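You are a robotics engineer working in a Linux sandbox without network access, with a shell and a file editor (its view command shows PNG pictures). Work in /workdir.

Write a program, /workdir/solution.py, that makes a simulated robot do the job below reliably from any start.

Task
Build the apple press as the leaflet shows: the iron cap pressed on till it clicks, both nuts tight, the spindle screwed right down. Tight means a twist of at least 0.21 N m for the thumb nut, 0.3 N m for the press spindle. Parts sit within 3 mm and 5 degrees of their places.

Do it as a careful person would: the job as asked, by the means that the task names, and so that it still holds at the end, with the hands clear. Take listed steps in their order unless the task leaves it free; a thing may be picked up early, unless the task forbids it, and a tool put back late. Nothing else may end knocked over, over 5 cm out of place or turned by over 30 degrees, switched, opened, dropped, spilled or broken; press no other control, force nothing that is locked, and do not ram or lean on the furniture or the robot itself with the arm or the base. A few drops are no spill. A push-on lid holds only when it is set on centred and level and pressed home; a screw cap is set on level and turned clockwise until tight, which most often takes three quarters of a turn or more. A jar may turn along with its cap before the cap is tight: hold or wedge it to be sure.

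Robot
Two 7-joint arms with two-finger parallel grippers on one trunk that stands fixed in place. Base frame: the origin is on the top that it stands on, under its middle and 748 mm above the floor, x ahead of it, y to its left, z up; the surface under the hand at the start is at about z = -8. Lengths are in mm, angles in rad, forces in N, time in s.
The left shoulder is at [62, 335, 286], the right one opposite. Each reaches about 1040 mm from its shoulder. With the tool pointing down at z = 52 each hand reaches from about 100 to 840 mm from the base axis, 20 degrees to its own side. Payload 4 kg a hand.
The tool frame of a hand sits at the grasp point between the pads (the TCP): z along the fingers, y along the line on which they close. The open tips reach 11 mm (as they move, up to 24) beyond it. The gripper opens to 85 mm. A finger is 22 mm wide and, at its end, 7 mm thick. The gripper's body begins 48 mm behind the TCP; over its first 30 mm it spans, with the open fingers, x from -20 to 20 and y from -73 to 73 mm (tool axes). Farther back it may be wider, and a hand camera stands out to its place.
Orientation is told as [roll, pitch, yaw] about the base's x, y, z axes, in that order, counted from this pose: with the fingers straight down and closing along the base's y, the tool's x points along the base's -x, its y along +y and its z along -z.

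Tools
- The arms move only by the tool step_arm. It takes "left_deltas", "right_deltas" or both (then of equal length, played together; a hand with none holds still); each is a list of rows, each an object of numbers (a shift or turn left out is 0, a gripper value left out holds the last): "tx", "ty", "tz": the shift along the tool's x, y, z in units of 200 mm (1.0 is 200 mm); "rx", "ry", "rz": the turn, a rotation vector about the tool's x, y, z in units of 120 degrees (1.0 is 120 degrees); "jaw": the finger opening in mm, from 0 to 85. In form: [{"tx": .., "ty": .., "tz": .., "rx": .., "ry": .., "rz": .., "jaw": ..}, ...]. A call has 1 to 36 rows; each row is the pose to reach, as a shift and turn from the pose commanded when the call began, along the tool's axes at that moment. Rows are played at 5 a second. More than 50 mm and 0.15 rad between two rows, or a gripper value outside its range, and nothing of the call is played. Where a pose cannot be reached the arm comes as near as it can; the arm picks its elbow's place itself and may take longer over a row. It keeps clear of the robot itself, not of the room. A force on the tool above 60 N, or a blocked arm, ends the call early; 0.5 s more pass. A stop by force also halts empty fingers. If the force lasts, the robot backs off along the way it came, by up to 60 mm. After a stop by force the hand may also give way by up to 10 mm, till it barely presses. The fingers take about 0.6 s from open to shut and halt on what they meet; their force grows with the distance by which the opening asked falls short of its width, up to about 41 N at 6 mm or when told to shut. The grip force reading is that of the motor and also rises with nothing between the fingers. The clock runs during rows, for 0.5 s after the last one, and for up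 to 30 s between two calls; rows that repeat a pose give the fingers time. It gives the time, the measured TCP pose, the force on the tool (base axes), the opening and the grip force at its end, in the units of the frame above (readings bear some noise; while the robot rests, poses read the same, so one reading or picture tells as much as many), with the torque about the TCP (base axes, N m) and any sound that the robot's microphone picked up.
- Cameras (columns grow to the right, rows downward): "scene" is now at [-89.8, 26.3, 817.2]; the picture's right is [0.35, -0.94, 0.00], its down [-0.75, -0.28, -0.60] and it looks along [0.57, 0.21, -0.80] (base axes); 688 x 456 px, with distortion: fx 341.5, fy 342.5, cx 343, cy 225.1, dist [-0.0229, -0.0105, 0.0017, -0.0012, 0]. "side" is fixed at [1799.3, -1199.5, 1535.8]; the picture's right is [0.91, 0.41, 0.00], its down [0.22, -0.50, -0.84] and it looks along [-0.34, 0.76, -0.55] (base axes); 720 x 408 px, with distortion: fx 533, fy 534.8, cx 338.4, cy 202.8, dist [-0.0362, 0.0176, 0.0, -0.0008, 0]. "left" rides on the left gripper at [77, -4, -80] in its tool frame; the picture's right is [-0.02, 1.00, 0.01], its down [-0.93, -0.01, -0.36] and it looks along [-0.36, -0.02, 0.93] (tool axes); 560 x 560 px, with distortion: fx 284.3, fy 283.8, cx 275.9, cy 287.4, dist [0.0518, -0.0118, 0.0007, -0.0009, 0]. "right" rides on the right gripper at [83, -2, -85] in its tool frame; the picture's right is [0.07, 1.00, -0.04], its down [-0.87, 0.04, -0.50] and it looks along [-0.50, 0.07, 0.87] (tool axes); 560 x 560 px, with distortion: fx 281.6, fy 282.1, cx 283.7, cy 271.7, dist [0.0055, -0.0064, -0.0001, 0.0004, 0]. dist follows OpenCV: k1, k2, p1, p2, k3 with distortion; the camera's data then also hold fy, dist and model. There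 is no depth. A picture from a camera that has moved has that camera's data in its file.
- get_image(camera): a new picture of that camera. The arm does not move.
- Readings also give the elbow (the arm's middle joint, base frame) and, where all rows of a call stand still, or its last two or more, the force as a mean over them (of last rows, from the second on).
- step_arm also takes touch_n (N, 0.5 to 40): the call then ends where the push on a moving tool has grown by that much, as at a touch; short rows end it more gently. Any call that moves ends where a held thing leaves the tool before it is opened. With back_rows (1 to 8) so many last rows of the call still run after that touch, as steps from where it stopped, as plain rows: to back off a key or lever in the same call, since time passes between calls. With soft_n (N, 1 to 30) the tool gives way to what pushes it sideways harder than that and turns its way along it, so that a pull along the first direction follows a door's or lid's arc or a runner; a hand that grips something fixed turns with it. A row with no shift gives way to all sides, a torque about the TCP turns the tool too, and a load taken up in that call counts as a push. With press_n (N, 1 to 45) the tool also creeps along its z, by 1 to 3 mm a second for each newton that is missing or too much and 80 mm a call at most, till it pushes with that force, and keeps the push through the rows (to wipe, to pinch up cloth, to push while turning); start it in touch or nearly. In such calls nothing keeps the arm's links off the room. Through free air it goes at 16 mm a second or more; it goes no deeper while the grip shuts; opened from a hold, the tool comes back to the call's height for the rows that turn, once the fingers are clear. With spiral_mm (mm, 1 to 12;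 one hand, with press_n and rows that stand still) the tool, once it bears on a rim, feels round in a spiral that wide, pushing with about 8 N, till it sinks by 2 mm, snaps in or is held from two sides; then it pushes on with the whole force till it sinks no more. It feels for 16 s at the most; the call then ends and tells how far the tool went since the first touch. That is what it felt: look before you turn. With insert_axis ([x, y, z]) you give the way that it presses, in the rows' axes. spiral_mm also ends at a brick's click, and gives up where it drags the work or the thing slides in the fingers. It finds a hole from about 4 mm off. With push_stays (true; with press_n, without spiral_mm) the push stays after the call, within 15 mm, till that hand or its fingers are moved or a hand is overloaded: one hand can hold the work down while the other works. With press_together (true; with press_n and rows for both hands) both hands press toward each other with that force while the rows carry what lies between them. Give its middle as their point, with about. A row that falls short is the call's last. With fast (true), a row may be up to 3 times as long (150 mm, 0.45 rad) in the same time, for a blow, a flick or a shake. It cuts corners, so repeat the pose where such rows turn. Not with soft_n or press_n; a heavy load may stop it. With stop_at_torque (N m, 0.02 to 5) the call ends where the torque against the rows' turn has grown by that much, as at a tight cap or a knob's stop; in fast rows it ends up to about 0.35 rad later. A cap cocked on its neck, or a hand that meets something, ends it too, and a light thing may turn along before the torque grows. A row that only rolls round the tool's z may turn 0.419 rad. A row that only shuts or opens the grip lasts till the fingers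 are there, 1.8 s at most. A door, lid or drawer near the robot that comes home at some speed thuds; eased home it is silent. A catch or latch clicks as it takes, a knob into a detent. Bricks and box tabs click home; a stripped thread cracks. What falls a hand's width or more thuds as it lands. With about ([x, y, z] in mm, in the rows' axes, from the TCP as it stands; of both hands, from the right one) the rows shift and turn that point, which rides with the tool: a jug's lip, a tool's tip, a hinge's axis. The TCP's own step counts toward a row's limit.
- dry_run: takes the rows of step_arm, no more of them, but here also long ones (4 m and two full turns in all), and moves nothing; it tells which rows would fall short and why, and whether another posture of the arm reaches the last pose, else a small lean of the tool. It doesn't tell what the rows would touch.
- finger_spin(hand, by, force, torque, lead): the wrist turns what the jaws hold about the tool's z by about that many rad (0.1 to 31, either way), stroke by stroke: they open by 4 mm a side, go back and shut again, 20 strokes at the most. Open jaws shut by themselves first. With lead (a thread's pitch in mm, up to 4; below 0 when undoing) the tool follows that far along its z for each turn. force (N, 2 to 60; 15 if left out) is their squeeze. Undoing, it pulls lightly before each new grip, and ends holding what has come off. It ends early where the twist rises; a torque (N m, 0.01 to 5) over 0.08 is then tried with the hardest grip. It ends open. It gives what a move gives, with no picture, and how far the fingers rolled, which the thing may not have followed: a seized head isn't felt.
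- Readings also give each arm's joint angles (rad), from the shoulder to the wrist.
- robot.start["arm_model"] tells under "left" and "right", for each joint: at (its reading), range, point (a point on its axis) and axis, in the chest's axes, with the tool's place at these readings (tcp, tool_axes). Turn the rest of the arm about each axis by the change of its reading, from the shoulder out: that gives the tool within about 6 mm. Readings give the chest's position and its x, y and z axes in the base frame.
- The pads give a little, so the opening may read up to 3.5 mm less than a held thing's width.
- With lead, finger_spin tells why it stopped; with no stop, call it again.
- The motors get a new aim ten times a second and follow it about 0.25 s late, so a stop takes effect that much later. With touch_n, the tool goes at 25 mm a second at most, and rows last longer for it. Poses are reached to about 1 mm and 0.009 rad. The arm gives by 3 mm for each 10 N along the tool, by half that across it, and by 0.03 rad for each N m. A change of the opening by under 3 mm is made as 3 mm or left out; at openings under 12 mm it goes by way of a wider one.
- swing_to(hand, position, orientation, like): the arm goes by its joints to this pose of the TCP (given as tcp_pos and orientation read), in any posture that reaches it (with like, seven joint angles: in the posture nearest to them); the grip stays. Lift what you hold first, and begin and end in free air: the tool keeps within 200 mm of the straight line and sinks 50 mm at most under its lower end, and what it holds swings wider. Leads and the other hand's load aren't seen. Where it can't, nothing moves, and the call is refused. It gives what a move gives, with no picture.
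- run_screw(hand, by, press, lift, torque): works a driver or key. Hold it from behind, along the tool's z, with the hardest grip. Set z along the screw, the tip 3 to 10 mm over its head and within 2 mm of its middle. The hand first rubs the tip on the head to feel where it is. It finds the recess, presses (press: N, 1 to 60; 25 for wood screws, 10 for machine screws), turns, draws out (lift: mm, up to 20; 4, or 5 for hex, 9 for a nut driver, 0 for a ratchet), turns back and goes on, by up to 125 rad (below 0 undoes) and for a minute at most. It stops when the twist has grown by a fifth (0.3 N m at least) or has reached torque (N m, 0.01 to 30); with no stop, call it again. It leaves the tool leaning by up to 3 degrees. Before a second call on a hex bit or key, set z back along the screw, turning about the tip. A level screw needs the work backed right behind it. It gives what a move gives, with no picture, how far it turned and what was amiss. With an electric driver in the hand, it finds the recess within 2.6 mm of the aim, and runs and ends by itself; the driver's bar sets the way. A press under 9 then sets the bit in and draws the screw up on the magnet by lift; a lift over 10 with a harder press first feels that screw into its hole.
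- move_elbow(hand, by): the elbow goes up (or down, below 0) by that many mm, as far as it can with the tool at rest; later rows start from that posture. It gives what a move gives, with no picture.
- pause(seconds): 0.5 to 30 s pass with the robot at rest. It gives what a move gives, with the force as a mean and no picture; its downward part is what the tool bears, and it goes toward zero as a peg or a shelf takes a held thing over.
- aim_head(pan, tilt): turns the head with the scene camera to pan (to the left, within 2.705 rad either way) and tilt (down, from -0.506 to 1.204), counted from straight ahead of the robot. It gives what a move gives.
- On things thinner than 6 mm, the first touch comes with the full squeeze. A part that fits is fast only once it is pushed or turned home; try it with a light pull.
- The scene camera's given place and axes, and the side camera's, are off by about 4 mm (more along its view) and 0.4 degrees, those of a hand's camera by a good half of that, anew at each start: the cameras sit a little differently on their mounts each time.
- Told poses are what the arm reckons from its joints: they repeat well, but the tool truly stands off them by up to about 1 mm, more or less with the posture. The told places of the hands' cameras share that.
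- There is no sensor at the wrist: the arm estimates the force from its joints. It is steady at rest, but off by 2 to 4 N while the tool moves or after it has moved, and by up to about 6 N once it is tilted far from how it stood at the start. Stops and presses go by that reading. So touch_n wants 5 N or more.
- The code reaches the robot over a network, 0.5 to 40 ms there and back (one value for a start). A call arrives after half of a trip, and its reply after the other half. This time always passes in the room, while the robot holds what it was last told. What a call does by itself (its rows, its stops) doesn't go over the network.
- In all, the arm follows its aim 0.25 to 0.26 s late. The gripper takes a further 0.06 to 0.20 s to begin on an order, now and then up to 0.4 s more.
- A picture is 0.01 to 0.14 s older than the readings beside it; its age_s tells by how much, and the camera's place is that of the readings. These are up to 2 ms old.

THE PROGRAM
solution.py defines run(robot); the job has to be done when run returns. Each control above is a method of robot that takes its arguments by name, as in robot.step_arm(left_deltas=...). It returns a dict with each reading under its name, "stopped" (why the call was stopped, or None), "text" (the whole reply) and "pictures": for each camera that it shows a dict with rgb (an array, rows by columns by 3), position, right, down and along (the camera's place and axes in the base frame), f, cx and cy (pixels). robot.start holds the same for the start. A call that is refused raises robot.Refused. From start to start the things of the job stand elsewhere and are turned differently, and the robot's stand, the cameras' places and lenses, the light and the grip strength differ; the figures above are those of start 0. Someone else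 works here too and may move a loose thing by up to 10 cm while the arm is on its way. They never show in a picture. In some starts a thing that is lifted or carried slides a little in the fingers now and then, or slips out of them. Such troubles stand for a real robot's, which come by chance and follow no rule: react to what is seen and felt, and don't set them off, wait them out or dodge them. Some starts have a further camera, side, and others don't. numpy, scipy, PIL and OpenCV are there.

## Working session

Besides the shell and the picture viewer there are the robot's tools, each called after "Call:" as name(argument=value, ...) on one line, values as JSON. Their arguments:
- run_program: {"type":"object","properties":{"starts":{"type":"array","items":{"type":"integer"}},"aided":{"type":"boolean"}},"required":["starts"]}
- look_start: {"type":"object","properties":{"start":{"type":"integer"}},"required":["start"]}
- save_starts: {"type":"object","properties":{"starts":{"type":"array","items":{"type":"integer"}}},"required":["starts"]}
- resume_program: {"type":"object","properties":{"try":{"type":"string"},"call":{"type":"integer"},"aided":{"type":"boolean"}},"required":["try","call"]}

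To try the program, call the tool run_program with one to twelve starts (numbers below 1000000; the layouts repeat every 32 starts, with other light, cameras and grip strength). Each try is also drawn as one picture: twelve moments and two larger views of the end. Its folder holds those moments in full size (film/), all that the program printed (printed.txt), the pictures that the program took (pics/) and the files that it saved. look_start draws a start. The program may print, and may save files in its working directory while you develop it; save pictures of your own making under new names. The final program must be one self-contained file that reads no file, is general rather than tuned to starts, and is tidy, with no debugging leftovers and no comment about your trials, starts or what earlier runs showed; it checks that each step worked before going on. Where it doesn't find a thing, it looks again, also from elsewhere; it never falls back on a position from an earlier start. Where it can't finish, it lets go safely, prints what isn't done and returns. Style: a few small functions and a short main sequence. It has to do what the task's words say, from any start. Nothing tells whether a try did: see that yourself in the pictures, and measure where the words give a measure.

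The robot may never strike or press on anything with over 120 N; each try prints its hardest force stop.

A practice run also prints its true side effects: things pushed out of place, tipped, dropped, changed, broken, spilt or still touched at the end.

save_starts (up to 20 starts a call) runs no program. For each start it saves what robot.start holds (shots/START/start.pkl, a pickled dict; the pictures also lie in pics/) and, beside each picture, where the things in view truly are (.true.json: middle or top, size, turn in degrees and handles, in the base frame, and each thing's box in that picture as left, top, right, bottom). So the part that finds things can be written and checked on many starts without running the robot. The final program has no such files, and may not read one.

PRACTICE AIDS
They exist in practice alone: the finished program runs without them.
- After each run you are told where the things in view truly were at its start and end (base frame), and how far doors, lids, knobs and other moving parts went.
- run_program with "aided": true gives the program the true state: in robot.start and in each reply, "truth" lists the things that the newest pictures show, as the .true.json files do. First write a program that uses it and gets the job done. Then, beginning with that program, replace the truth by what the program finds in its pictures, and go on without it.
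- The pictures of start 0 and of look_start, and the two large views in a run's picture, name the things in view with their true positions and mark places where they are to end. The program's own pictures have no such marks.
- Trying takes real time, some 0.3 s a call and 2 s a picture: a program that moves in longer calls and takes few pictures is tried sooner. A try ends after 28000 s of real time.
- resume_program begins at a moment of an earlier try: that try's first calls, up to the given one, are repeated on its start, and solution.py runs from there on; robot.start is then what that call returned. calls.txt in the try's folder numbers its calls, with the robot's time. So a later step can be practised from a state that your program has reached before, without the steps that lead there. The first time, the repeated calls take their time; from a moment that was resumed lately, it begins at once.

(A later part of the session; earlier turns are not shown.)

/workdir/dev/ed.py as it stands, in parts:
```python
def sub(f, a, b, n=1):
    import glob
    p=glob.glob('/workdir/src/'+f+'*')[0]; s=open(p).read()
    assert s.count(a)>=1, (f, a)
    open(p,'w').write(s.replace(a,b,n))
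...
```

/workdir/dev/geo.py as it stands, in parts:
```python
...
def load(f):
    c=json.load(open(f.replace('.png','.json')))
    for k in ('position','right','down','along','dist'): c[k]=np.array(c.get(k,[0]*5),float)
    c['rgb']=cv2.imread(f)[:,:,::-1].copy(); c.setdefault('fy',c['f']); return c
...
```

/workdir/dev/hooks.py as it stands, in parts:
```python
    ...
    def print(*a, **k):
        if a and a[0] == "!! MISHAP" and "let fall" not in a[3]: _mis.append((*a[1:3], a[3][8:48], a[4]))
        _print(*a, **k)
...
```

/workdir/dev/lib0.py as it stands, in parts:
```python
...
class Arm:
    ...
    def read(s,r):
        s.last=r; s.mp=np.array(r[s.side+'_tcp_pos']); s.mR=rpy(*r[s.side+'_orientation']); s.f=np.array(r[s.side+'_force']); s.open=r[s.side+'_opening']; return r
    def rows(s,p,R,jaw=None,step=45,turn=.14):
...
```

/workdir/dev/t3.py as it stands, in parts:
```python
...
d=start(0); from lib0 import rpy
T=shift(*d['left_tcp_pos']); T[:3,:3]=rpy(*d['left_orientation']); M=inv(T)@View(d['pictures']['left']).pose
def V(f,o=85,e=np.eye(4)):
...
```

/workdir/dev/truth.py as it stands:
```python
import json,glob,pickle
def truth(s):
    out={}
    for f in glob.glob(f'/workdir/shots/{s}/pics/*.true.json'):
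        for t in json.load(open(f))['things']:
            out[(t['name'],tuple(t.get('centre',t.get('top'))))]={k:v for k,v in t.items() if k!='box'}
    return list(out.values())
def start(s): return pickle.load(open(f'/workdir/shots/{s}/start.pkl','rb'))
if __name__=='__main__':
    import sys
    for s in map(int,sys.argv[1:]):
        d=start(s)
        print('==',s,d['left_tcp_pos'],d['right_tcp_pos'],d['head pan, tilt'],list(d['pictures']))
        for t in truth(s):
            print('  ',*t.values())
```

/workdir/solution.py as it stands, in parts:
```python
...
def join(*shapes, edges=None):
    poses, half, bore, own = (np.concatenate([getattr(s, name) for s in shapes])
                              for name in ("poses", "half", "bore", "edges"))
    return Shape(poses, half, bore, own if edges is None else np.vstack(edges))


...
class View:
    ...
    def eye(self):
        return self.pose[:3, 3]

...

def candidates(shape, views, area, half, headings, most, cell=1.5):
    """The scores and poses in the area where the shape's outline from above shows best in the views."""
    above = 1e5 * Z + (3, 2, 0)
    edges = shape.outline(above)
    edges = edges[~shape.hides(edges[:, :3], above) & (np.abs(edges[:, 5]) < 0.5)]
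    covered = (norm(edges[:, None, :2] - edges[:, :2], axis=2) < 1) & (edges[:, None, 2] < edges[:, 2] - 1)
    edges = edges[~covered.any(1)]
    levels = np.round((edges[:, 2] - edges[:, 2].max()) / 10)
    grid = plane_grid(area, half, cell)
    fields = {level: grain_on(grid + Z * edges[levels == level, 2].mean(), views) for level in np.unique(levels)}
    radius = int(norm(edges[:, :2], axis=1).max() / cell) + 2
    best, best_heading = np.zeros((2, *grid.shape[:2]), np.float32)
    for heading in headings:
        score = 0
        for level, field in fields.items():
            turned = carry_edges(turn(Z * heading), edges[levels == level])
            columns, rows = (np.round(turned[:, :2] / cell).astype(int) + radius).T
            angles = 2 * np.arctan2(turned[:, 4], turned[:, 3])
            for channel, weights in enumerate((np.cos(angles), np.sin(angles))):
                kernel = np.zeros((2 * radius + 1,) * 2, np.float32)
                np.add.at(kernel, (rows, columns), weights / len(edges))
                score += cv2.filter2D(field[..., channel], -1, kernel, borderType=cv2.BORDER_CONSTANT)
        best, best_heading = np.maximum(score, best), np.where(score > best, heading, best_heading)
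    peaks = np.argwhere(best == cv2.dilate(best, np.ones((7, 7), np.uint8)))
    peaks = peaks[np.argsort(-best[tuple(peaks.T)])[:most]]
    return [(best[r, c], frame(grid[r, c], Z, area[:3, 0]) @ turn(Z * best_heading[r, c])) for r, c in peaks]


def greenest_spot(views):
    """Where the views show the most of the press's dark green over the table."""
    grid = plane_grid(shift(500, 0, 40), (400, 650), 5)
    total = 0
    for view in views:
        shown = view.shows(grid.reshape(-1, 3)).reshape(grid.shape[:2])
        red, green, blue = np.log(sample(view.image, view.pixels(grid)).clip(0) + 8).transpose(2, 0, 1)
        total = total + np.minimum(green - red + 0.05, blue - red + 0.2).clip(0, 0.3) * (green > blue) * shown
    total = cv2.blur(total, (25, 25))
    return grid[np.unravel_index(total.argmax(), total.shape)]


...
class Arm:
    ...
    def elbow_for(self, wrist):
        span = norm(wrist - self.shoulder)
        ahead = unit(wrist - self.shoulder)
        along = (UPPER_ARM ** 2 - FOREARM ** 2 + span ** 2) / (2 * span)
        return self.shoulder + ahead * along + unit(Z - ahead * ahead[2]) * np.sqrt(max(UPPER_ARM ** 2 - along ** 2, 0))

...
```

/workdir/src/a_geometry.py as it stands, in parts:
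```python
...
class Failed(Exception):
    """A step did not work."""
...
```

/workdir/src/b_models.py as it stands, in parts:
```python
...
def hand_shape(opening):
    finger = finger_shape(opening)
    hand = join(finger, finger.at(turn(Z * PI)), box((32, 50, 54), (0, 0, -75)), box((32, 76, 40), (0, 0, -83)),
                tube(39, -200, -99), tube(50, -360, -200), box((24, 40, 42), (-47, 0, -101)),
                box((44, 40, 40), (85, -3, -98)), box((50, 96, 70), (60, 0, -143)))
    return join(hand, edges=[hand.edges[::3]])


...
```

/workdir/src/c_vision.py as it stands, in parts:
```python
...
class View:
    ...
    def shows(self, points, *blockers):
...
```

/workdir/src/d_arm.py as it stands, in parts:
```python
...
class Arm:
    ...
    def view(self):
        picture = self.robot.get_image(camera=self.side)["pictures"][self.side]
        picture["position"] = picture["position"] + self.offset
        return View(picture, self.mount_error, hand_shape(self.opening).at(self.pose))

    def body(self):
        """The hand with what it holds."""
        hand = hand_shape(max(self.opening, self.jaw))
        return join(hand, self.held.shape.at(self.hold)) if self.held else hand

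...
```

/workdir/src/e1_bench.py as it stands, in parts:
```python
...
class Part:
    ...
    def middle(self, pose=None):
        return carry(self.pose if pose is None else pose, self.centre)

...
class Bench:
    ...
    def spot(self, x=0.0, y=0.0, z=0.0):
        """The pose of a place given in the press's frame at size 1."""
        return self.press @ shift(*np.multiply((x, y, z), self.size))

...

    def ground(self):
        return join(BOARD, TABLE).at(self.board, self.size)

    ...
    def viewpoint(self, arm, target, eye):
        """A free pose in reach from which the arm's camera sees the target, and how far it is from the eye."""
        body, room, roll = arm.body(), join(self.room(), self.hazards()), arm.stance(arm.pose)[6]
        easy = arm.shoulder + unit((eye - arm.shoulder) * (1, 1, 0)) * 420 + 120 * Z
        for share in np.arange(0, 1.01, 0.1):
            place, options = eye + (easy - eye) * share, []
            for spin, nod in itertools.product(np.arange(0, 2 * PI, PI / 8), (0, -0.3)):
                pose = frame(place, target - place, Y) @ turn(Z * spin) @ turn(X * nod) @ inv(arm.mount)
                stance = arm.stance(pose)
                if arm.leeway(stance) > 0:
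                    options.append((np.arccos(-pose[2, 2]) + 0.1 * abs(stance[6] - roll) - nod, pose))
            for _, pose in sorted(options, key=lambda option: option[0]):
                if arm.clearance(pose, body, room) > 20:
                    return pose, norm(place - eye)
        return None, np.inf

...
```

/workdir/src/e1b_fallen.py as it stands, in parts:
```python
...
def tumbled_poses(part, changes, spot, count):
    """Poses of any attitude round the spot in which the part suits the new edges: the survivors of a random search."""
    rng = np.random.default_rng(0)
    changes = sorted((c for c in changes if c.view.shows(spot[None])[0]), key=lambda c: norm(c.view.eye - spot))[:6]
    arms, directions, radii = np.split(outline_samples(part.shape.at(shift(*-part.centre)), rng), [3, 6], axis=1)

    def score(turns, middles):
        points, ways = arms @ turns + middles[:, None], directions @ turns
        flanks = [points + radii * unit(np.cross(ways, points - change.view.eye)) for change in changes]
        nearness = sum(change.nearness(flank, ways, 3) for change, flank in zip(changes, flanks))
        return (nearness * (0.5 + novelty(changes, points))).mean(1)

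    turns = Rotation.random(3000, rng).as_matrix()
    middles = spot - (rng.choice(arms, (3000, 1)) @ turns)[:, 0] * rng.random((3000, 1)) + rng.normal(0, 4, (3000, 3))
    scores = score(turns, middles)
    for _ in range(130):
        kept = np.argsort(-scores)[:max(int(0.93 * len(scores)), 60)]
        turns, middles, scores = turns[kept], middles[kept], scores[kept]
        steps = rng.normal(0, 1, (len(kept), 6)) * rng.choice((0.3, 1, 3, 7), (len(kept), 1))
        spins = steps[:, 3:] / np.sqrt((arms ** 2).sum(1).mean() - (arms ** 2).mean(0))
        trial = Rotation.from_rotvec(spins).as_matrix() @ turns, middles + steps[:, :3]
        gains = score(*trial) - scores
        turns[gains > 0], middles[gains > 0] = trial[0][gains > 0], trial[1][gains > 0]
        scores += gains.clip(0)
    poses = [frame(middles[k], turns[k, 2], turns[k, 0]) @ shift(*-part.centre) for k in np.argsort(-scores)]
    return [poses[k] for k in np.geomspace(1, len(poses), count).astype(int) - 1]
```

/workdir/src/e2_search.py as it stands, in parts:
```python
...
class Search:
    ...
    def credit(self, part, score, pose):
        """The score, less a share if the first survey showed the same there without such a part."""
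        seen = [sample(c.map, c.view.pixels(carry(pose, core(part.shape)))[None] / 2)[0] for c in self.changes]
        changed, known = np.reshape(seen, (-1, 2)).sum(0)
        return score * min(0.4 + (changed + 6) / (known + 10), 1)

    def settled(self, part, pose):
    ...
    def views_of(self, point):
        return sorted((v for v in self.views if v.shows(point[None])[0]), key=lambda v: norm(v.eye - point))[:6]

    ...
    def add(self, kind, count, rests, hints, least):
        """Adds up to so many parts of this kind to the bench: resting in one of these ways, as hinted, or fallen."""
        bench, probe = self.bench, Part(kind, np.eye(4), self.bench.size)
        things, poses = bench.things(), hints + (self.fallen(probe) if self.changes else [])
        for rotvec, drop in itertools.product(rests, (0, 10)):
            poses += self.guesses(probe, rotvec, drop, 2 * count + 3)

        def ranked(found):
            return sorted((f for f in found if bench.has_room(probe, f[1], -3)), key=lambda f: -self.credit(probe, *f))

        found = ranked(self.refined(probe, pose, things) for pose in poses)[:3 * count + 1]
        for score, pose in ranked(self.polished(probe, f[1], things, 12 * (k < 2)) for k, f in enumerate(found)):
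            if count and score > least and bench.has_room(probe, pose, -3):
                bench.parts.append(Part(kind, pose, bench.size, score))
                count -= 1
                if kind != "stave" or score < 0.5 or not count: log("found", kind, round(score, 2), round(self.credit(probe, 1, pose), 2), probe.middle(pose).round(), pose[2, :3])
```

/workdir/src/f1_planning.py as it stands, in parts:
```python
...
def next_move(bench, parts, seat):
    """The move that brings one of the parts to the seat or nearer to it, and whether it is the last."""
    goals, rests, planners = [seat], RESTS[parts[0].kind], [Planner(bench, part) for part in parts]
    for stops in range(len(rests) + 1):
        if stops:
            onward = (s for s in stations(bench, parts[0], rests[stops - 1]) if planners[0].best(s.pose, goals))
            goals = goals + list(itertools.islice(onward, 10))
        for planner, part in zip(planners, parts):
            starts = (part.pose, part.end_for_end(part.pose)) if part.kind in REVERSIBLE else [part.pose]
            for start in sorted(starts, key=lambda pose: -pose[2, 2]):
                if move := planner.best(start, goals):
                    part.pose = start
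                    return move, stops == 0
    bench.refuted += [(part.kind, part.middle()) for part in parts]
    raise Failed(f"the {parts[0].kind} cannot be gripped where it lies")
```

```bash
cd /workdir && cat src/f2_handling.py src/g_main.py; cat build.sh dev/hooks.py dev/drops.py
```

```text
# ---------------------------------------------------------------- picking and placing

ASIDES = (130, 70, 230), (-70, -130, 230)


def pick_up(bench, move):
    part, arm, grip, _ = move
    bench.use(arm)
    bench.tried.append((arm, part.pose @ grip.pose))
    arm.jaw = grip.free
    bench.travel(hover(part.pose @ grip.pose))
    views, others = [arm.view()], bench.things(part)
    lean = 0.03 if part.kind == "spindle" else 0.005
    pose = fit(part.shape, part.pose, views, (2, 2, 0.2, lean, lean, 0.05), others, shift(*part.middle()), (8, 4, 2))
    log("pregrasp", vec(inv(part.pose) @ pose), support(part.shape.at(pose), views, others))
    if support(part.shape.at(pose), views, others)[0] < 0.35:
        bench.refuted.append((part.kind, part.middle()))
        raise Failed(f"the {part.kind} is no longer where it was")
    part.pose, goal = pose, pose @ grip.pose
    arm.slide((goal + hover(goal)) / 2, 8)
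    arm.slide(goal, touch_n=10)
    say(arm, "at", goal)
    if arm.pose[2, 3] > goal[2, 3] + 3:
        raise Failed(f"the fingers met something beside the {part.kind}")
    arm.set_jaw(grip.shut)
    say(arm, "shut %.1f" % grip.width, goal)
    if grip.width and abs(arm.opening - grip.width) > 3.4:
        raise Failed(f"the fingers missed the {part.kind}")
    arm.held, arm.hold, arm.grip = part, inv(grip.pose), grip
    if any(draw := way_out(bench, part, pose)):
        arm.slide(shift(*draw[:2], 4) @ arm.pose, 5, touch_n=12)
    if arm.lift(LIFT, 5, touch_n=18)["stopped"]:
        say(arm, "lift")
        raise Failed(f"the {part.kind} did not come up")


def sight_hold(bench, views, trust):
    """Measures how the held part sits in the fingers.  A slide has to show by more than trust to be believed."""
    arm, part, pads = bench.arm, bench.arm.held, bench.arm.pose @ shift(z=14)
    spread = (1, 0.3, 1, 0.02, 0.02, 0.02) if part.kind == "spindle" else (1, 0.3, 1, 0.003, 0.02, 0.005)
    poses = [about(pads, np.array(slid)) @ arm.pose @ arm.hold
             for slid in itertools.product((0, 3, -3), [0], (0, 3, 6, -3), [0], (0, 0.06, -0.06), [0])]
    score, pose = best_fit(part.shape, poses, views, spread, bench.things(), pads, trust)
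    log("hold", vec(inv(pads) @ pose @ inv(arm.hold) @ shift(z=14)), round(score, 2))
    if score < 0.3:
        raise Failed(f"the {part.kind} does not show in the fingers")
    arm.hold = inv(arm.pose) @ pose


def sight_seat(bench, pose, views):
    """Where a seat is for the arm in this posture, by the press or the holders that the views show."""
    arm, blockers = bench.arm, bench.things()
    if arm.held:
        blockers = join(blockers, arm.held.shape.at(arm.pose @ arm.hold))
    in_press = bench.off_press(pose[:3, 3]) < 110
    host = bench.assembly() if in_press else FIXTURES.at(bench.board, bench.size)
    place = fit(host.at(inv(pose)), pose, views, (0.7, 0.7, 0.4, 0, 0, 0.003), blockers, reaches=(4, 2))
    score, count = support(host.at(place @ inv(pose)), views, blockers)
    log("host", vec(inv(pose) @ place), (score, count))
    if in_press and score < 0.3 and count > 50:
        raise Failed("the press is no longer where it was")
    return place


def put(bench, seat):
    """Lowers the held part into the seat, and returns where it found the seat."""
    arm = bench.arm

    def height():
        return (arm.pose @ arm.hold)[2, 3] - place[2, 3]

    bench.travel(shift(z=seat.lead + ABOVE) @ seat.pose @ inv(arm.hold))
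    for trust in (0.12, 0.04, 0):
        views = [arm.view()]
        sight_hold(bench, views, trust)
        place = sight_seat(bench, seat.pose, views)
        arm.creep(place, seat.lead + np.array([8, 5, 2]))
        arm.lift(-height() - 3, 3, touch_n=8)
        log("down", vec(inv(place) @ arm.pose @ arm.hold), arm.force)
        if "blocked" in (arm.reply["stopped"] or ""):
            raise Failed("the arm was blocked")
        if height() > seat.slack and seat.lead:
            arm.press(8, spiral_mm=4, insert_axis=(-arm.pose[2, :3]).tolist())
            say(arm, "spiral")
            log("down", vec(inv(place) @ arm.pose @ arm.hold))
        if height() <= seat.slack:
            return place
        arm.lift(seat.lead + ABOVE - height(), 6)
    raise Failed(f"the {arm.held.kind} does not go into its place")


def release(arm):
    arm.held.pose, arm.held = arm.pose @ arm.hold, None
    arm.set_jaw(arm.grip.free)
    arm.slide(hover(arm.pose), 12)


def study(bench, part):
    """Looks from several sides at how a part rests."""
    middle = part.middle()
    views = [bench.look(middle, middle + offset, any_arm=True) for offset in ((-70, 100, 230), *ASIDES)]
    score, part.pose = Search(bench, views).polished(part, part.pose, bench.things(part), 12)
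    log("studied", part.middle().round(), part.pose[2, :3], round(score, 2))
    part.studied = True
    if score < 0.22:
        bench.refuted.append((part.kind, middle))
        raise Failed(f"the {part.kind} is not where it seemed to be")


def turned_as_left(part, place):
    """The place with the heading in which the hand left the part; a spindle may have lagged behind the fingers."""
    if part.kind not in THREADS:
        return [place]
    lags = (0, 0.12, 0.24, 0.36, 0.48) if part.kind in OBLONG else [0]
    return [frame(place[:3, 3], Z, part.pose[:3, 0]) @ turn(Z * lag) for lag in lags]


def confirm(bench, part, place):
    """Sees that the part stands in its seat; in doubt it looks from two more places."""
    views, middle = [bench.arm.view()], part.middle(place)
    for offset in (None, *ASIDES):
        if offset:
            views.append(bench.look(middle, middle + offset))
        score, pose = sight_in_seat(bench, part, turned_as_left(part, place), views)
        log("seated", vec(inv(place) @ pose), round(score, 2))
        if score > (0.42 if offset else 0.48) and part.sits(pose, place):
            part.pose, part.built_in = pose, True
            return
    raise Failed(f"the {part.kind} does not sit in its place")


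def click_on(bench, cap):
    """Presses the cap down with the finger tips, harder and harder, till it is heard to click home."""
    arm = bench.arm
    bench.touch(carry(cap.pose, 18 * Z))
    for force in (15, 25, 35, 45):
        arm.press(force)
        if arm.heard_click:
            break
    else:
        arm.lift(-2.5, 1)
    say(arm, f"click {(arm.pose[2, 3] - tip_reach(0) - bench.press[2, 3]) / bench.size:.1f}")
    arm.lift(20, 5)
    arm.jaw = 60
    arm.lift(20)
    if not any(arm.heard_click for arm in bench.arms):
        raise Failed("the cap did not click")


# ---------------------------------------------------------------- screwing

CLEAR = 22


def top_grip(bench, part):
    return min(grips(part.kind, bench.size), key=lambda grip: grip.cost + slant(grip.pose))


def line_up(bench, part, place):
    """Brings a hand over the part and turns it half round.  Returns where it saw the seat, and its idle twist."""
    grip = top_grip(bench, part)
    tool = shift(*place[:2, 3], part.pose[2, 3] + CLEAR) @ grip.pose
    stances = {arm: np.r_[arm.stance(tool)[:6], -PI / 2] for arm in bench.arms}
    bench.use(max(bench.arms, key=lambda arm: arm.leeway(stances[arm]) + 40 * (arm is bench.arm)))
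    arm = bench.arm
    arm.jaw = grip.free
    bench.travel(arm.pose_at(stances[arm]))
    first = sight_seat(bench, place, [arm.view()])
    idle = np.mean([arm.roll(PI / 24) for _ in range(24)])
    log("idle", round(idle, 2), arm.side)
    return (first + sight_seat(bench, place, [arm.view()])) / 2, idle


def take_hold(bench, part, place):
    """Looks how the part stands on its thread, turns the hand back as far as it can, and grips the part."""
    arm, grip, others = bench.arm, top_grip(bench, part), bench.things(part)
    poses = turned_as_left(part, shift(*place[:2, 3], part.pose[2, 3]))
    spread = (0.2, 0.2, 1.5, 0.004, 0.004, 0.05 * (part.kind in OBLONG))
    score, pose = best_fit(part.shape, poses, [arm.view()], spread, others)
    log("stands", vec(inv(place) @ pose), vec(inv(poses[0]) @ pose), round(score, 2))
    if score < 0.25:
        raise Failed(f"the {part.kind} has not taken the thread")
    part.pose, stance = pose, arm.stance(frame(np.r_[place[:2, 3], pose[2, 3]], Z, pose[:3, 0]) @ grip.pose)
    stance[6] = (stance[6] + 2.9) % THREADS[part.kind].period - 2.9
    arm.roll(stance[6] - arm.stance(arm.pose)[6])
    for _ in range(4):
        if arm.slide(arm.pose_at(stance), 8, touch_n=12)["stopped"]:
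            raise Failed(f"the fingers met the {part.kind}")
        if norm((arm.pose - place)[:2, 3]) < 0.4:
            break
    arm.set_jaw(0)
    say(arm, f"hold {_}", arm.pose_at(stance))
    if abs(arm.opening - grip.width) > 3.4:
        raise Failed(f"the fingers missed the {part.kind}")


def stroke(arm, thread, height, idle):
    """Turns the gripped part, which is this high over its seat, and tells whether it has got tight.

    Near the seat it goes by small steps and adds up the noisy readings of the twist.  The part is tight when they
    lie well over the tight twist, or when they stay high for long and the part prises the fingers open.
    """
    left, free = 2.85 - arm.stance(arm.pose)[6], (height - 1.2) / thread.pitch * 2 * PI - 1
    if free > 0.5:
        arm.roll(min(left, free), press_n=4, stop_at_torque=0.6)
        say(arm, f"stroke {arm.stance(arm.pose)[6]:.2f}")
    left, surplus, narrowest = 2.85 - arm.stance(arm.pose)[6], np.zeros(2), arm.opening
    while left > 0.03:
        step = 0.03 if surplus[1] > 0.1 else 0.1
        load = arm.roll(step, thread.pitch) - idle
        print(f"{100 * load:.0f}" + "^" * (arm.opening > narrowest + 0.25), *extra(arm.reply), end=" ")
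        left, narrowest = left - step, min(narrowest, arm.opening)
        surplus = np.maximum(surplus + load - thread.tight * np.array([1.2, 0.6]), 0)
        if surplus[0] > 0.6 or surplus[1] > 2 and arm.opening > narrowest + 0.25:
            return True
    return False


def screw_down(bench, part, place):
    """Turns the part down its thread, stroke by stroke, till it is tight."""
    place, idle = line_up(bench, part, place)
    arm = bench.arm
    for _ in range(16):
        take_hold(bench, part, place)
        hold = inv(arm.pose) @ part.pose
        is_tight = stroke(arm, THREADS[part.kind], (part.pose - place)[2, 3], idle)
        part.pose = arm.pose @ hold
        arm.set_jaw(top_grip(bench, part).free)
        arm.lift(CLEAR, 8)
        if is_tight:
            return
    raise Failed(f"the {part.kind} does not get tight")


# ---------------------------------------------------------------- the job

def leaflet(bench):
    """The parts and their seats, in the leaflet's order."""
    across = turn(Z * PI / 2)
    sockets = [bench.press @ turn(Z * k * PI / 5) @ shift(SOCKET * bench.size, 0, FLOOR * bench.size) @ across
               for k in (5, 4, 6, 3, 7, 2, 8, 1, 9, 0)]
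    return [("sieve", Seat(bench.spot(GROOVE, 0, FLOOR) @ across, 20)),
            ("ring", Seat(bench.spot(z=FLOOR), 20)),
            *(("stave", Seat(socket, 20)) for socket in sockets),
            ("hoop", Seat(bench.spot(z=129), 14, 7)),
            ("plunger", Seat(bench.spot(z=37), 110)),
            ("cap", Seat(bench.spot(z=144), 10, 6)),
            ("beam", Seat(bench.spot(z=SHOULDER) @ across, 28)),
            *(("nut", Seat(bench.spot(0, y, 188), 6, 3.5)) for y in (POST, -POST)),
            ("spindle", Seat(bench.spot(z=158.6), 15, 6))]


def choices(bench, kind):
    """The loose parts of this kind, the handiest first.  One that has fallen into the press has to go first."""
    parts = [part for part in bench.parts if part.kind == kind and not part.built_in]
    if not parts:
        raise Failed(f"no loose {kind} is to be seen")
    for part in parts:
        if not part.studied and (kind == "spindle" or part.pose[2, 2] < 0.97):
            study(bench, part)
    parts.sort(key=lambda part: (abs(part.pose[2, 2]) < 0.97, bench.off_press(part.middle())))
    return [part for part in parts if bench.off_press(part.middle()) < 90] or parts


def bring(bench, kind, seat):
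    """Sets a loose part into the seat and returns it.  If it needs another grip, it is put down on the way."""
    parts = choices(bench, kind)
    for _ in range(5):
        move, last = next_move(bench, parts, seat)
        print("==", kind, move.arm.side, round(slant(move.part.pose @ move.grip.pose) / DEG), round(slant(move.grip.pose) / DEG), round(move.grip.cost, 1), last)
        pick_up(bench, move)
        place = put(bench, move.seat)
        release(bench.arm)
        if last:
            bench.move_press(place @ inv(move.seat.pose) @ bench.press)
            return move.part
        study(bench, move.part)
    raise Failed(f"the {kind} cannot be brought to its place")


def build_in(bench, number):
    kind, seat = leaflet(bench)[number]
    part = bench.part_in(kind, seat.pose) or bring(bench, kind, seat._replace(pose=mouth(kind, seat.pose)))
    place = leaflet(bench)[number][1].pose
    if kind in THREADS:
        screw_down(bench, part, place)
    if kind == "cap":
        click_on(bench, part)
    confirm(bench, part, place)


def let_go(bench):
    """Puts what the hand still carries back, or else down where it is, and draws the open hand away."""
    arm = bench.arm
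    with suppress(Failed):
        if arm.held:
            put(bench, Seat(arm.held.pose, 30, 8))
            return release(arm)
    with suppress(Failed):
        if arm.held:
            arm.lift(min(bench.press[2, 3] + 30 - arm.pose[2, 3], 0), 5, touch_n=8)
            return release(arm)
    arm.set_jaw(arm.opening + 8)
    arm.slide(hover(arm.pose), 12)


def look_again(bench, number, attempt):
    """Surveys the press, the step's seat and the board anew; every other time from different places."""
    near, far = bench.circle_press(), bench.look_round(attempt % 2 * carry(turn(Z * 1.2 * attempt), (50, 0, 30)))
    follow_press(bench, near + far)
    kind, seat = leaflet(bench)[number]
    take_stock(bench, near + far, kind, find_in_seat(bench, kind, seat.pose, near))


def do_step(bench, number):
    """Does one step of the leaflet.  After a mishap it frees the hand, looks again and tries anew."""
    for arm in bench.arms:
        arm.heard_click = False
    for attempt in itertools.count(1):
        bench.wary = attempt > 1
        try:
            if attempt > 1:
                look_again(bench, number, attempt)
            return build_in(bench, number)
        except (Failed, bench.robot.Refused) as mishap:
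            print("!! MISHAP", number, attempt, repr(mishap), bench.arm.reply["time_s"], extra(bench.arm.reply))
            let_go(bench)
            if attempt == 5:
                raise


def run(robot):
    bench, done = Bench(robot), 0
    try:
        take_stock(bench, find_press(bench) + bench.look_round())
        for done in range(len(leaflet(bench))):
            do_step(bench, done)
        print("The press is built.")
    except (Failed, robot.Refused) as mishap:
        rest = dict.fromkeys(kind for kind, _ in leaflet(bench)[done:]) if bench.press is not None else SHAPES
        print(f"Not done: {', '.join(rest)} ({mishap}).")
    bench.park(bench.arm)
#!/bin/bash
cd /workdir; cat src/*.py "$@" > solution.py; python3 -m py_compile solution.py
# ---- dev hooks
import pickle, time
np.set_printoptions(suppress=True, linewidth=170, precision=2)
def vec(p): return (between(np.eye(4), p) * [1, 1, 1, 57.3, 57.3, 57.3]).round(2)
NAMES = {"oak stave": "stave", "drain ring": "ring", "spout sieve": "sieve", "basket hoop": "hoop", "wooden plunger": "plunger", "cross beam": "beam", "iron cap": "cap"}
def truth_parts(things, size):
    out = []
    for t in things:
        if t["name"] in NAMES:
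            out.append(Part(NAMES[t["name"]], shift(*t["centre"][:2], t["foot_top_z"][0]) @ turn(Z * t["yaw"] * DEG), size))
    return out
def extra(r): return [l for l in r["text"].split("\n") if not l.startswith(("left_", "right_", "chest", "head", "time", "left joints", "right joints"))]
def say(arm, tag, goal=None):
    r = arm.reply
    print(f"{r['time_s']:6.1f} {tag}", "" if goal is None else (between(goal, arm.pose) * [1, 1, 1, 57.3, 57.3, 57.3]).round(2), "f", arm.force, "t", arm.torque, "o", arm.opening, r[arm.side + "_gripper_force"], extra(r))
def log(*a): print("      ", *[(round(float(x[0]), 2), x[1]) if isinstance(x, tuple) else x for x in a])
_init = View.__init__
def _keep(self, picture, mount_error=np.eye(4), hand=None):
    _init(self, picture, mount_error, hand); self.picture = picture
View.__init__ = _keep
def pack(v): return dict(picture=v.picture, pose=v.pose, hand=v.hand and vars(v.hand))
_dumps = []
def dump(b, views):
    _dumps.append(1)
    if len(_dumps) < 12 and "FakeRobot" not in globals():
        pickle.dump(dict(press=b.press, board=b.board, size=b.size, views=[pack(v) for v in views], errors=[a.mount_error for a in b.arms], mounts=[a.mount for a in b.arms], parts=[(p.kind, p.pose, p.built_in) for p in b.parts]), open("survey.pkl" if len(_dumps) == 1 else f"survey{len(_dumps)}.pkl", "wb"))
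        for v in views: del v.picture
        print("   [survey%d]" % len(_dumps))
_note = Arm.note
_events = []
def _n(self, reply):
    r = _note(self, reply)
    for l in extra(r):
        if any(w in l for w in ("heard", "leant", "blocked", "left the", "leaves", "slid", "60 N")) and reply is not self.robot.start:
            print("  **", r["time_s"], l); _events.append((r["time_s"], l[:50])) if "thud" not in l else 0
    return r
Arm.note = _n
if "run" in globals():
    _run, _print, _mis = run, print, []
    def print(*a, **k):
        if a and a[0] == "!! MISHAP" and "let fall" not in a[3]: _mis.append((*a[1:3], a[3][8:48], a[4]))
        _print(*a, **k)
    def run(robot):
        t = time.time()
        try: _run(robot)
        finally: _print(" " * 2500 * ("STATE" not in globals())); _print("SUMMARY", _mis, _events, "cpu", round(time.process_time()), "real", round(time.time() - t), "MB", __import__("resource").getrusage(0).ru_maxrss // 1024)

# ---- practice harness: lets parts go on purpose, to exercise the recovery
RATE = {"stave": 0.17}
_state = dict(rng=None, left=None, jaw=None)
_play = Arm.play
def _dropping(self, poses, **options):
    b = _state["bench"]
    if _state["left"] is None or not self.held:
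        return _play(self, poses, **options)
    if _state["left"] >= len(poses) or "press_n" in options:
        _state["left"] -= len(poses)
        return _play(self, poses, **options)
    k, _state["left"] = max(_state["left"], 0), None
    if k > 30:
        _play(self, poses[:k - 20], **options); poses, k = poses[k - 20:], 20
    rows = self.rows(list(poses[:k + 2]) + [poses[:k + 2][-1]] * 2)
    for r in rows[k:]: r["jaw"] = float(self.grip.free)
    self.note(self.robot.step_arm(**{f"{self.side}_deltas": rows}))
    print("!! LET FALL", self.held.kind, self.reply["time_s"], carry(inv(b.press), self.pose[:3, 3]).round())
    _events.append((self.reply["time_s"], "FALL " + self.held.kind))
    self.note(self.robot.step_arm(**{f"{self.side}_deltas": self.rows([self.pose])}))
    self.held = None
    raise Failed("let fall")
_binit = Bench.__init__
def _bi(self, robot):
    _binit(self, robot); _state["bench"] = self
    _state["rng"] = np.random.default_rng(int(robot.start["pictures"]["left"]["rgb"].sum()))
    Arm.play = _dropping
Bench.__init__ = _bi
_do = do_step
def do_step(bench, number):
    kind, rng = leaflet(bench)[number][0], _state["rng"]
    _state["left"] = int(rng.integers(4, 34)) if rng.random() < RATE.get(kind, 0.35) else None
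    try: _do(bench, number)
    except (Failed, bench.robot.Refused) as e:
        print("!! GAVE UP", number, kind); _events.append((number, "GAVE UP " + kind))
        if kind in ("plunger", "beam") or sum("GAVE UP" in e[1] for e in _events) > 1: raise
def screw_down(bench, part, place):
    pass
_confirm = confirm
def confirm(bench, part, place):
    if part.kind in THREADS: part.built_in = True
    else: _confirm(bench, part, place)
```

```bash
cd /workdir/dev && cat ed.py S.py t20.py t15.py t27.py | head -150; ls ../runs; ls ../runs/026* | head -40
```

```text
def sub(f, a, b, n=1):
    import glob
    p=glob.glob('/workdir/src/'+f+'*')[0]; s=open(p).read()
    assert s.count(a)>=1, (f, a)
    open(p,'w').write(s.replace(a,b,n))
def span(f, start, end, new):
    import glob
    p=glob.glob('/workdir/src/'+f+'*')[0]; s=open(p).read()
    i=s.index(start); j=s.index(end,i) if end else len(s)
    open(p,'w').write(s[:i]+new+s[j:])
import glob,sys,time,pickle
sys.path.insert(0,'/workdir/dev')
for _f in sorted(glob.glob('/workdir/src/*.py')): exec(compile(open(_f).read(),_f,'exec'))
from geo import load
from mont import mont
from truth import truth,start
np.set_printoptions(suppress=True,linewidth=170,precision=2)
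def overlay(view,shapes,size=300,blockers=None,pad=10,full=False):
    E=np.vstack([view.edges_of(s,blockers) for s in shapes]); uv=view.pixels(E[:,:3])
    if full or not len(uv): lo=np.zeros(2); k=size/view.size.max()
    else: lo=uv.min(0)-pad; k=size/(uv.max(0)+pad-lo).max()
    im=cv2.warpAffine(np.clip(view.image[:,:,::-1],0,255).astype(np.uint8),np.array([[k,0,-k*lo[0]],[0,k,-k*lo[1]]]),(size,size),flags=cv2.INTER_CUBIC)
    for a in np.round((uv-lo)*k).astype(int):
        if k>1.5: cv2.circle(im,tuple(a),1,(255,0,0),-1)
        else: im[min(a[1],size-1),min(a[0],size-1)]=(255,60,0)
    return im
del run
exec(open('/workdir/dev/hooks.py').read())
def unpack(d):
    v=View(d['picture']); v.pose=d['pose']; v.hand=d['hand'] and Shape(**d['hand']); return v
class FakeRobot:
    def __init__(s,n): s.start=start(n%32)
def bench_of(run):
    n=int(run.rstrip('/').split('start')[-1]); d=pickle.load(open(f'/workdir/runs/{run}/survey.pkl','rb'))
    b=Bench(FakeRobot(n)); b.press,b.size,b.views=d['press'],d['size'],[unpack(v) for v in d['views']]; b.n=n
    b.board=d.get('board',b.press); b.saved=d.get('parts')
    return b
import json
from PIL import Image
def pic(run,n):
    f=glob.glob(f'/workdir/runs/{run}/pics/{int(n):03d}_*.png')[0]
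    d=json.load(open(f[:-3]+'json')); d['rgb']=np.array(Image.open(f).convert('RGB'))
    return View(d,pickle.load(open(f'/workdir/runs/{run}/survey.pkl','rb'))['errors']['right' in f])
from S import *
from multiprocessing import Pool
import io,contextlib
cv2.setNumThreads(1)
H={'stave':57.5,'ring':4.4,'sieve':22,'hoop':8.5,'plunger':58,'beam':11,'cap':7.3}
def one(r):
    b=bench_of(r); f=io.StringIO(); t=time.process_time()
    with contextlib.redirect_stdout(f): take_stock(b,b.views)
    pickle.dump([(p.kind,p.pose) for p in b.parts],open(f'../runs/{r}/parts.pkl','wb'))
    err=[]
    for q in truth(b.n%32):
        k=NAMES.get(q['name'])
        P=[p for p in b.parts if p.kind==k]
        if P:
            d=lambda p:norm((carry(p.pose,Z*H[k]*b.size)-q['centre'])[:2]); p=min(P,key=d); tl=np.arccos(min(1,p.pose[2,2]))/DEG
            if d(p)>2.5 or abs(tl-q.get('tilt',0))>2: err.append(f"{k}:{d(p):.1f}mm,{tl:.0f}/{q.get('tilt',0)}")
    err+=[f"nut{np.arccos(min(1,p.pose[2,2]))/DEG:.0f}" for p in b.parts if p.kind=='nut' and p.pose[2,2]<0.9995]
    err+=[f"sp z{p.pose[2,3]-b.press[2,3]:.1f} {p.pose[2,0]:.2f} {p.pose[2,2]:.2f}" for p in b.parts if p.kind=='spindle']
    return r[9:]+f' n={len(b.parts)} '+' '.join(l.split()[1][:3]+l.split()[2][1:] for l in f.getvalue().splitlines())+f' {" ".join(err)} {time.process_time()-t:.0f}s'
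for r in Pool(2).imap(one,sys.argv[1:]): print(r.replace('np.float64',''),flush=True)
# offline dry run of the planner
from S import *
from multiprocessing import Pool
cv2.setNumThreads(1)
def one(r):
    b=bench_of(r); b.parts=[Part(k,p,b.size) for k,p in pickle.load(open(f'../runs/{r}/parts.pkl','rb'))]; b.arms[0].calibrated=True
    out=[r[4:]]; t0=time.process_time()
    for kind,seat in leaflet(b):
        for n in range(4):
            P=sorted((p for p in b.parts if p.kind==kind and not p.built_in),key=lambda p:norm(p.pose[:3,3]-seat.pose[:3,3]))
            if not P: out.append(kind+':MISSING'); break
            t=time.process_time()
            try: m,last=next_move(b,P,seat._replace(pose=mouth(kind,seat.pose)))
            except Failed as e: out.append(kind+':FAIL'); P[0].pose=seat.pose; P[0].built_in=True; break
            s0,s1=round(slant(m.part.pose@m.grip.pose)/DEG),round(slant(m.seat.pose@m.grip.pose)/DEG); t=time.process_time()-t
            out.append(kind[:2]+m.arm.side[0].upper()+(f'{s0}/{s1}' if max(s0,s1)>4 else '')+(f'c{m.grip.cost:.0f}' if m.grip.cost else '')+('' if last else '>')+(f'({t:.0f}s)' if t>5 else ''))
            b.arm=m.arm; m.arm.calibrated=True; m.part.pose=m.seat.pose
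            if last: m.part.built_in=True; break
    return ' '.join(out)+f' {time.process_time()-t0:.0f}s'
runs=sys.argv[1:] or [r.split('/')[2] for r in sorted(glob.glob('../runs/01[01]_*/parts.pkl'))]
for r in Pool(2).imap(one,runs): print(r,flush=True)
# offline take_stock on later surveys
from S import *
from multiprocessing import Pool
import io,contextlib
cv2.setNumThreads(1)
if '-v' in sys.argv: VERBOSE=sys.argv.remove('-v')
def later(r,k):
    b=bench_of(r); d=pickle.load(open(f'../runs/{r}/survey{k}.pkl','rb')); V=[unpack(v) for v in d['views']]
    b.parts=[Part(p[0],p[1],b.size) for p in b.saved]; b.first_views,b.first_things=b.views,b.things()
    b.press=d['press']; b.parts=[]
    for p in d['parts']:
        if p[1][2,2]>0.9 or p[0]=='spindle': b.parts.append(Part(p[0],p[1],b.size)); b.parts[-1].built_in=p[2]
    return b,V
def one(a):
    r,k=a.split(':'); b,V=later(r,k); f=io.StringIO(); t=time.process_time()
    with contextlib.redirect_stdout(f): take_stock(b,V)
    pickle.dump([(p.kind,p.pose,p.built_in) for p in b.parts],open(f'../runs/{r}/parts{k}.pkl','wb'))
    return f"{a} n={len(b.parts)} {time.process_time()-t:.0f}s\n"+f.getvalue()
if __name__=='__main__':
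    for r in Pool(2).imap(one,sys.argv[1:]): print(r,end='',flush=True)
003_start0
004_start0
005_start0
006_start0
007_start0
008_start0
009_start0
010_start0
010_start13
010_start2
011_start1
011_start14
011_start16
011_start21
011_start23
011_start28
011_start29
011_start5
011_start6
011_start7
012_start0
013_start0
014_start0
015_start0
016_start0
017_start0
018_start0
019_start32
019_start33
019_start34
019_start35
019_start36
019_start39
020_start1
020_start13
020_start14
020_start2
020_start3
020_start6
021_start40
021_start42
021_start43
021_start44
021_start45
021_start65
021_start66
023_start45
024_start45
025_start46
025_start47
025_start48
025_start49
025_start50
025_start51
025_start52
025_start53
025_start54
025_start55
025_start56
025_start57
026_start100
026_start101
026_start102
026_start103
026_start104
026_start106
026_start107
026_start108
026_start109
026_start110
026_start111
027_start101
027_start103
027_start104
027_start107
027_start108
027_start109
027_start110
027_start111
027_start112
027_start113
027_start114
../runs/026_start100:
calls.txt
film
film.png
pics
printed.txt
solution.py
survey.pkl
survey2.pkl
survey3.pkl
survey4.pkl
survey5.pkl
survey6.pkl
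survey7.pkl
survey8.pkl

../runs/026_start101:
pics
printed.txt
solution.py
survey.pkl

../runs/026_start102:
calls.txt
film
film.png
parts4.pkl
pics
printed.txt
solution.py
survey.pkl
survey10.pkl
survey11.pkl
survey2.pkl
survey3.pkl
survey4.pkl
survey5.pkl
survey6.pkl
survey7.pkl
survey8.pkl
```

```bash
cd /workdir/dev && python3 - <<'E'
from ed import *
sub('e1_','body, room, roll = arm.body(), join','body, room, roll = hand_shape(85), join')
sub('e2_','''        """The score, less a share if the first survey showed the same there without such a part."""
''','''        """The score, less a share if few views show the place or the first survey showed the same there."""
''')
sub('e2_','''        return score * min(0.4 + (changed + 6) / (known + 10), 1)
''','''        views = len(self.views_of(part.middle(pose)))
        return score * min(0.4 + (changed + 6) / (known + 10), 1) * views / (views + 1.5)
''')
sub('e2_','2 * count + 3)','2 * count + 10)')
sub('e1b','''    changes = sorted((c for c in changes if c.view.shows(spot[None])[0]), key=lambda c: norm(c.view.eye - spot))[:6]
''','''    changes = sorted(changes, key=lambda c: (not c.view.shows(spot[None])[0], norm(c.view.eye - spot)))
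    changes = changes[:1] + [change for change in changes[1:6] if change.view.shows(spot[None])[0]]
''')
sub('e1_','''    def ground(self):''','''    def doubt(self, *parts):
        """Notes that the parts may not be where they seem to be."""
        self.refuted += [(part.kind, part.middle()) for part in parts]

    def ground(self):''')
sub('f1_','bench.refuted += [(part.kind, part.middle()) for part in parts]','bench.doubt(*parts)')
sub('f2_','bench.refuted.append((part.kind, part.middle()))','bench.doubt(part)')
sub('f2_','bench.refuted.append((part.kind, middle))','bench.doubt(part)')
sub('f2_','''> 3.4:
        raise Failed(f"the fingers missed the {part.kind}")
    arm.held,''','''> 3.4:
        bench.doubt(part)
        raise Failed(f"the fingers missed the {part.kind}")
    arm.held,''')
E
ls ../runs/02[5-7]*/survey.pkl | wc -l; time python3 t20.py $(cd ../runs; ls -d 027* 026_start100 026_start102 026_start106)
```

```text
34
100 n=19 hoo.56 bea.57 rin.72 plu.4 sta.47 cap.63 nut.45 nut.44 spi.29 sie.44 sp z5.6 -0.06 0.08 105s
102 n=19 hoo.56 bea.5 rin.57 plu.46 sta.43 sta.4 sta.39 sta.39 sta.39 sta.38 sta.39 sta.35 sta.34 sta.32 cap.54 nut.5 nut.4 spi.38 sie.41 sp z5.1 -0.06 0.08 106s
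106 n=19 hoo.73 bea.49 rin.73 plu.49 sta.56 cap.72 nut.64 nut.57 spi.39 sie.55 sp z5.6 -0.06 0.08 103s
101 n=19 hoo.63 bea.55 rin.71 plu.44 sta.5 sta.42 cap.61 nut.53 nut.47 sie.54 spi.25 sp z-6.0 0.06 0.20 129s
103 n=19 hoo.69 bea.72 rin.78 plu.44 sta.53 cap.62 nut.68 nut.6 spi.47 sie.49 sp z-0.2 0.00 1.00 112s
104 n=19 hoo.68 bea.73 rin.77 plu.59 sta.52 cap.36 nut.69 nut.62 spi.45 sie.65 sp z-0.2 -0.00 1.00 112s
107 n=19 hoo.69 bea.5 rin.8 plu.34 sta.5 sta.49 sta.49 sta.53 cap.59 nut.61 nut.6 spi.29 sie.57 cap:1.0mm,4/0 sp z5.5 -0.06 0.08 110s
108 n=19 hoo.6 bea.49 rin.68 plu.4 sta.49 sta.49 sta.46 sta.45 sta.44 sta.41 sta.4 cap.54 nut.6 nut.58 spi.31 sie.41 sp z-6.2 -0.06 0.26 109s
109 n=19 hoo.71 bea.32 rin.74 plu.65 sta.48 sta.47 sta.47 sta.46 sta.45 sta.44 sta.44 sta.4 sta.47 sta.35 cap.67 nut.63 nut.58 spi.44 sie.6 sp z-6.0 -0.14 0.09 104s
110 n=19 hoo.71 bea.67 rin.81 plu.51 sta.53 cap.74 nut.68 nut.67 spi.39 sie.55 sp z-5.5 0.14 0.09 107s
Still running in the background as job /tmp/bash_jobs.1000/28a46f4d4c8d (pid 10489).
```

```bash
cat /tmp/bash_jobs.1000/28a46f4d4c8d/stdout /tmp/bash_jobs.1000/28a46f4d4c8d/stderr; cat /tmp/bash_jobs.1000/28a46f4d4c8d/rc; ps aux | grep t20 | head
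```

```text
34
100 n=19 hoo.56 bea.57 rin.72 plu.4 sta.47 cap.63 nut.45 nut.44 spi.29 sie.44 sp z5.6 -0.06 0.08 105s
102 n=19 hoo.56 bea.5 rin.57 plu.46 sta.43 sta.4 sta.39 sta.39 sta.39 sta.38 sta.39 sta.35 sta.34 sta.32 cap.54 nut.5 nut.4 spi.38 sie.41 sp z5.1 -0.06 0.08 106s
106 n=19 hoo.73 bea.49 rin.73 plu.49 sta.56 cap.72 nut.64 nut.57 spi.39 sie.55 sp z5.6 -0.06 0.08 103s
101 n=19 hoo.63 bea.55 rin.71 plu.44 sta.5 sta.42 cap.61 nut.53 nut.47 sie.54 spi.25 sp z-6.0 0.06 0.20 129s
103 n=19 hoo.69 bea.72 rin.78 plu.44 sta.53 cap.62 nut.68 nut.6 spi.47 sie.49 sp z-0.2 0.00 1.00 112s
104 n=19 hoo.68 bea.73 rin.77 plu.59 sta.52 cap.36 nut.69 nut.62 spi.45 sie.65 sp z-0.2 -0.00 1.00 112s
107 n=19 hoo.69 bea.5 rin.8 plu.34 sta.5 sta.49 sta.49 sta.53 cap.59 nut.61 nut.6 spi.29 sie.57 cap:1.0mm,4/0 sp z5.5 -0.06 0.08 110s
108 n=19 hoo.6 bea.49 rin.68 plu.4 sta.49 sta.49 sta.46 sta.45 sta.44 sta.41 sta.4 cap.54 nut.6 nut.58 spi.31 sie.41 sp z-6.2 -0.06 0.26 109s
109 n=19 hoo.71 bea.32 rin.74 plu.65 sta.48 sta.47 sta.47 sta.46 sta.45 sta.44 sta.44 sta.4 sta.47 sta.35 cap.67 nut.63 nut.58 spi.44 sie.6 sp z-6.0 -0.14 0.09 104s
110 n=19 hoo.71 bea.67 rin.81 plu.51 sta.53 cap.74 nut.68 nut.67 spi.39 sie.55 sp z-5.5 0.14 0.09 107s
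111 n=19 hoo.64 bea.66 rin.79 plu.58 sta.45 sta.45 sta.43 sta.43 sta.43 sta.41 sta.41 sta.43 cap.71 nut.6 nut.53 spi.41 sie.59 sp z5.5 -0.06 0.08 115s
112 n=19 hoo.75 bea.65 rin.67 plu.6 sta.48 sta.44 cap.69 nut.68 nut.63 spi.43 sie.56 sp z-0.1 -0.00 1.00 108s
113 n=19 hoo.75 bea.46 rin.68 plu.54 sta.54 cap.69 nut.72 nut.63 spi.41 sie.57 sp z5.5 0.13 0.08 115s
114 n=19 hoo.62 bea.55 rin.68 plu.45 sta.49 sta.48 sta.46 cap.48 nut.61 nut.6 spi.34 sie.48 sp z3.1 0.12 -0.05 109s

real	13m7.615s
user	25m7.565s
sys	0m39.316s
0
agent    10526  0.0  0.0   4320  2656 ?        S    04:05   0:00 grep t20
```

```bash
cd /workdir/dev && cat > smoke.py <<'E'
# offline smoke test of solution.py: kinematic fake robot, stubbed fitting
import sys,pickle,glob,io,contextlib,numpy as np
from truth import start
from scipy.spatial.transform import Rotation as R
G={'FakeRobot':1}; exec(compile(open('/workdir/solution.py').read(),'solution.py','exec'),G)
run=sys.argv[1]; n=int(run.split('start')[1]); d=pickle.load(open(f'../runs/{run}/survey.pkl','rb')); parts=pickle.load(open(f'../runs/{run}/parts.pkl','rb'))
rng=np.random.default_rng(int(sys.argv[2]) if len(sys.argv)>2 else 0); B=[]
class Robot:
    class Refused(Exception): pass
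    def __init__(s):
        s.start=start(n%32); s.r={k:v for k,v in s.start.items() if k!='pictures'}; s.calls=0; s.slips=0
    def pose(s,h):
        p=np.eye(4); p[:3,3]=s.r[h+'_tcp_pos']; p[:3,:3]=R.from_euler('xyz',s.r[h+'_orientation']).as_matrix()*(-1,1,-1); return p
    def set(s,h,p):
        s.r[h+'_tcp_pos']=p[:3,3].tolist(); s.r[h+'_orientation']=R.from_matrix(p[:3,:3]*(-1,1,-1)).as_euler('xyz').tolist()
        a=B[0].arms[h=='right']; s.r[h+'_elbow']=a.elbow_for(p[:3,3]-309.6*p[:3,2])
    def reply(s,stopped=None,text=''):
        s.calls+=1; return dict(s.r,stopped=stopped,text=text,time_s=float(s.calls))
    def step_arm(s,left_deltas=None,right_deltas=None,**o):
        h='left' if left_deltas else 'right'; rows=left_deltas or right_deltas; a=B[0].arms[h=='right']; assert 1<=len(rows)<=36
        assert set(o)<={'touch_n','press_n','spiral_mm','insert_axis','stop_at_torque','soft_n'}
        last=np.zeros(6)
        for r in rows:
            assert all(type(v) is float for v in r.values()) and 0<=r['jaw']<=85
            v=np.array([r[k] for k in 'tx ty tz rx ry rz'.split()])*np.repeat([200,2.0944],3)
            dr=(R.from_rotvec(last[3:]).inv()*R.from_rotvec(v[3:])).as_rotvec()
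            assert np.linalg.norm((v-last)[:3])<50 and np.linalg.norm(dr)<(0.419 if np.linalg.norm(dr[:2])<1e-3 else 0.15),(v,last); last=v
        s.set(h,s.pose(h)@G['nudged'](np.eye(4),v)); f=sys._getframe(1); w=0
        while f:
            if f.f_code.co_name in('pick_up','take_hold'): w=f.f_locals['grip'].width
            if f.f_code.co_name=='stroke': w=20
            f=f.f_back
        if a.held: w=a.grip.width
        s.r[h+'_opening']=max(r['jaw'],w); s.r[h+'_torque']=[0,0,0.6*(w==20)]
        if a.held and s.slips<2 and rng.random()<0.01:
            s.slips+=1; s.r[h+'_opening']=0; return s.reply('it left the tool')
        return s.reply(text='heard a click' if o.get('press_n',0)>20 else '')
    def move_elbow(s,hand,by): return s.reply()
    def pause(s,seconds): return s.reply()
    def swing_to(s,hand,position,orientation,like):
        s.r[hand+'_tcp_pos'],s.r[hand+'_orientation']=position,orientation; s.set(hand,s.pose(hand)); return s.reply()
    def get_image(s,camera):
        c=s.pose(camera)@B[0].arms[camera=='right'].mount
        return {'pictures':{camera:dict(s.start['pictures'][camera],position=c[:3,3].tolist(),right=c[:3,0],down=c[:3,1],along=c[:3,2])}}
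bi=G['Bench'].__init__
def init(self,robot): bi(self,robot); B.append(self)
G['Bench'].__init__=init
G['fit']=lambda shape,pose,views,spread,blockers=None,pivot=None,reaches=None:pose
G['support']=lambda shape,views,blockers=None:(0.7,100)
G['calibrate']=lambda pose,size,views,doubt,reaches=None:(d['press'],d['size'],np.eye(4))
cand=G['candidates']; G['candidates']=lambda shape,views,area,half,headings,most:cand(shape,views,area,half,headings[:2],most)
G['greenest_spot']=lambda v:d['press'][:3,3]+[0,0,40]
ts=G['take_stock']; G['Search'].likeness=lambda s,part,poses:np.ones(len(poses))
def take_stock(b,*a):
    if not b.parts: b.parts=[G['Part'](k,p,b.size) for k,p in parts]
    ts(b,*a)
G['take_stock']=take_stock
f=io.StringIO(); r=Robot()
try:
    with contextlib.redirect_stdout(f): G['run'](r)
finally:
    open('/tmp/smoke.txt','w').write(f.getvalue()); print(r.calls,'calls'); print('\n'.join(l[:200] for l in f.getvalue().splitlines() if l.startswith(('!!','The','Not','SUMM'))))
E
cd .. && ./build.sh dev/hooks.py && cd dev && (time python3 smoke.py 027_start109) 2>&1 | tail -20; python3 -m pyflakes --version
```

```text
1018 calls
!! MISHAP 1 1 Failed('the ring slipped out of the fingers') 59.0 ['']
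!! MISHAP 16 1 Failed('the nut does not get tight') 403.0 ['']
!! MISHAP 16 2 Failed('the nut does not get tight') 556.0 ['']
!! MISHAP 16 3 Failed('the nut does not get tight') 708.0 ['']
!! MISHAP 16 4 Failed('the nut does not get tight') 861.0 ['']
!! MISHAP 16 5 Failed('the nut does not get tight') 1014.0 ['']
Not done: nut, spindle (the nut does not get tight).
SUMMARY [(1, 1, "the ring slipped out of the fingers')", 59.0), (16, 1, "the nut does not get tight')", 403.0), (16, 2, "the nut does not get tight')", 556.0), (16, 3, "the nut does not get tight')", 

real	1m22.549s
user	1m22.455s
sys	0m0.398s
python3.13: No module named pyflakes
```

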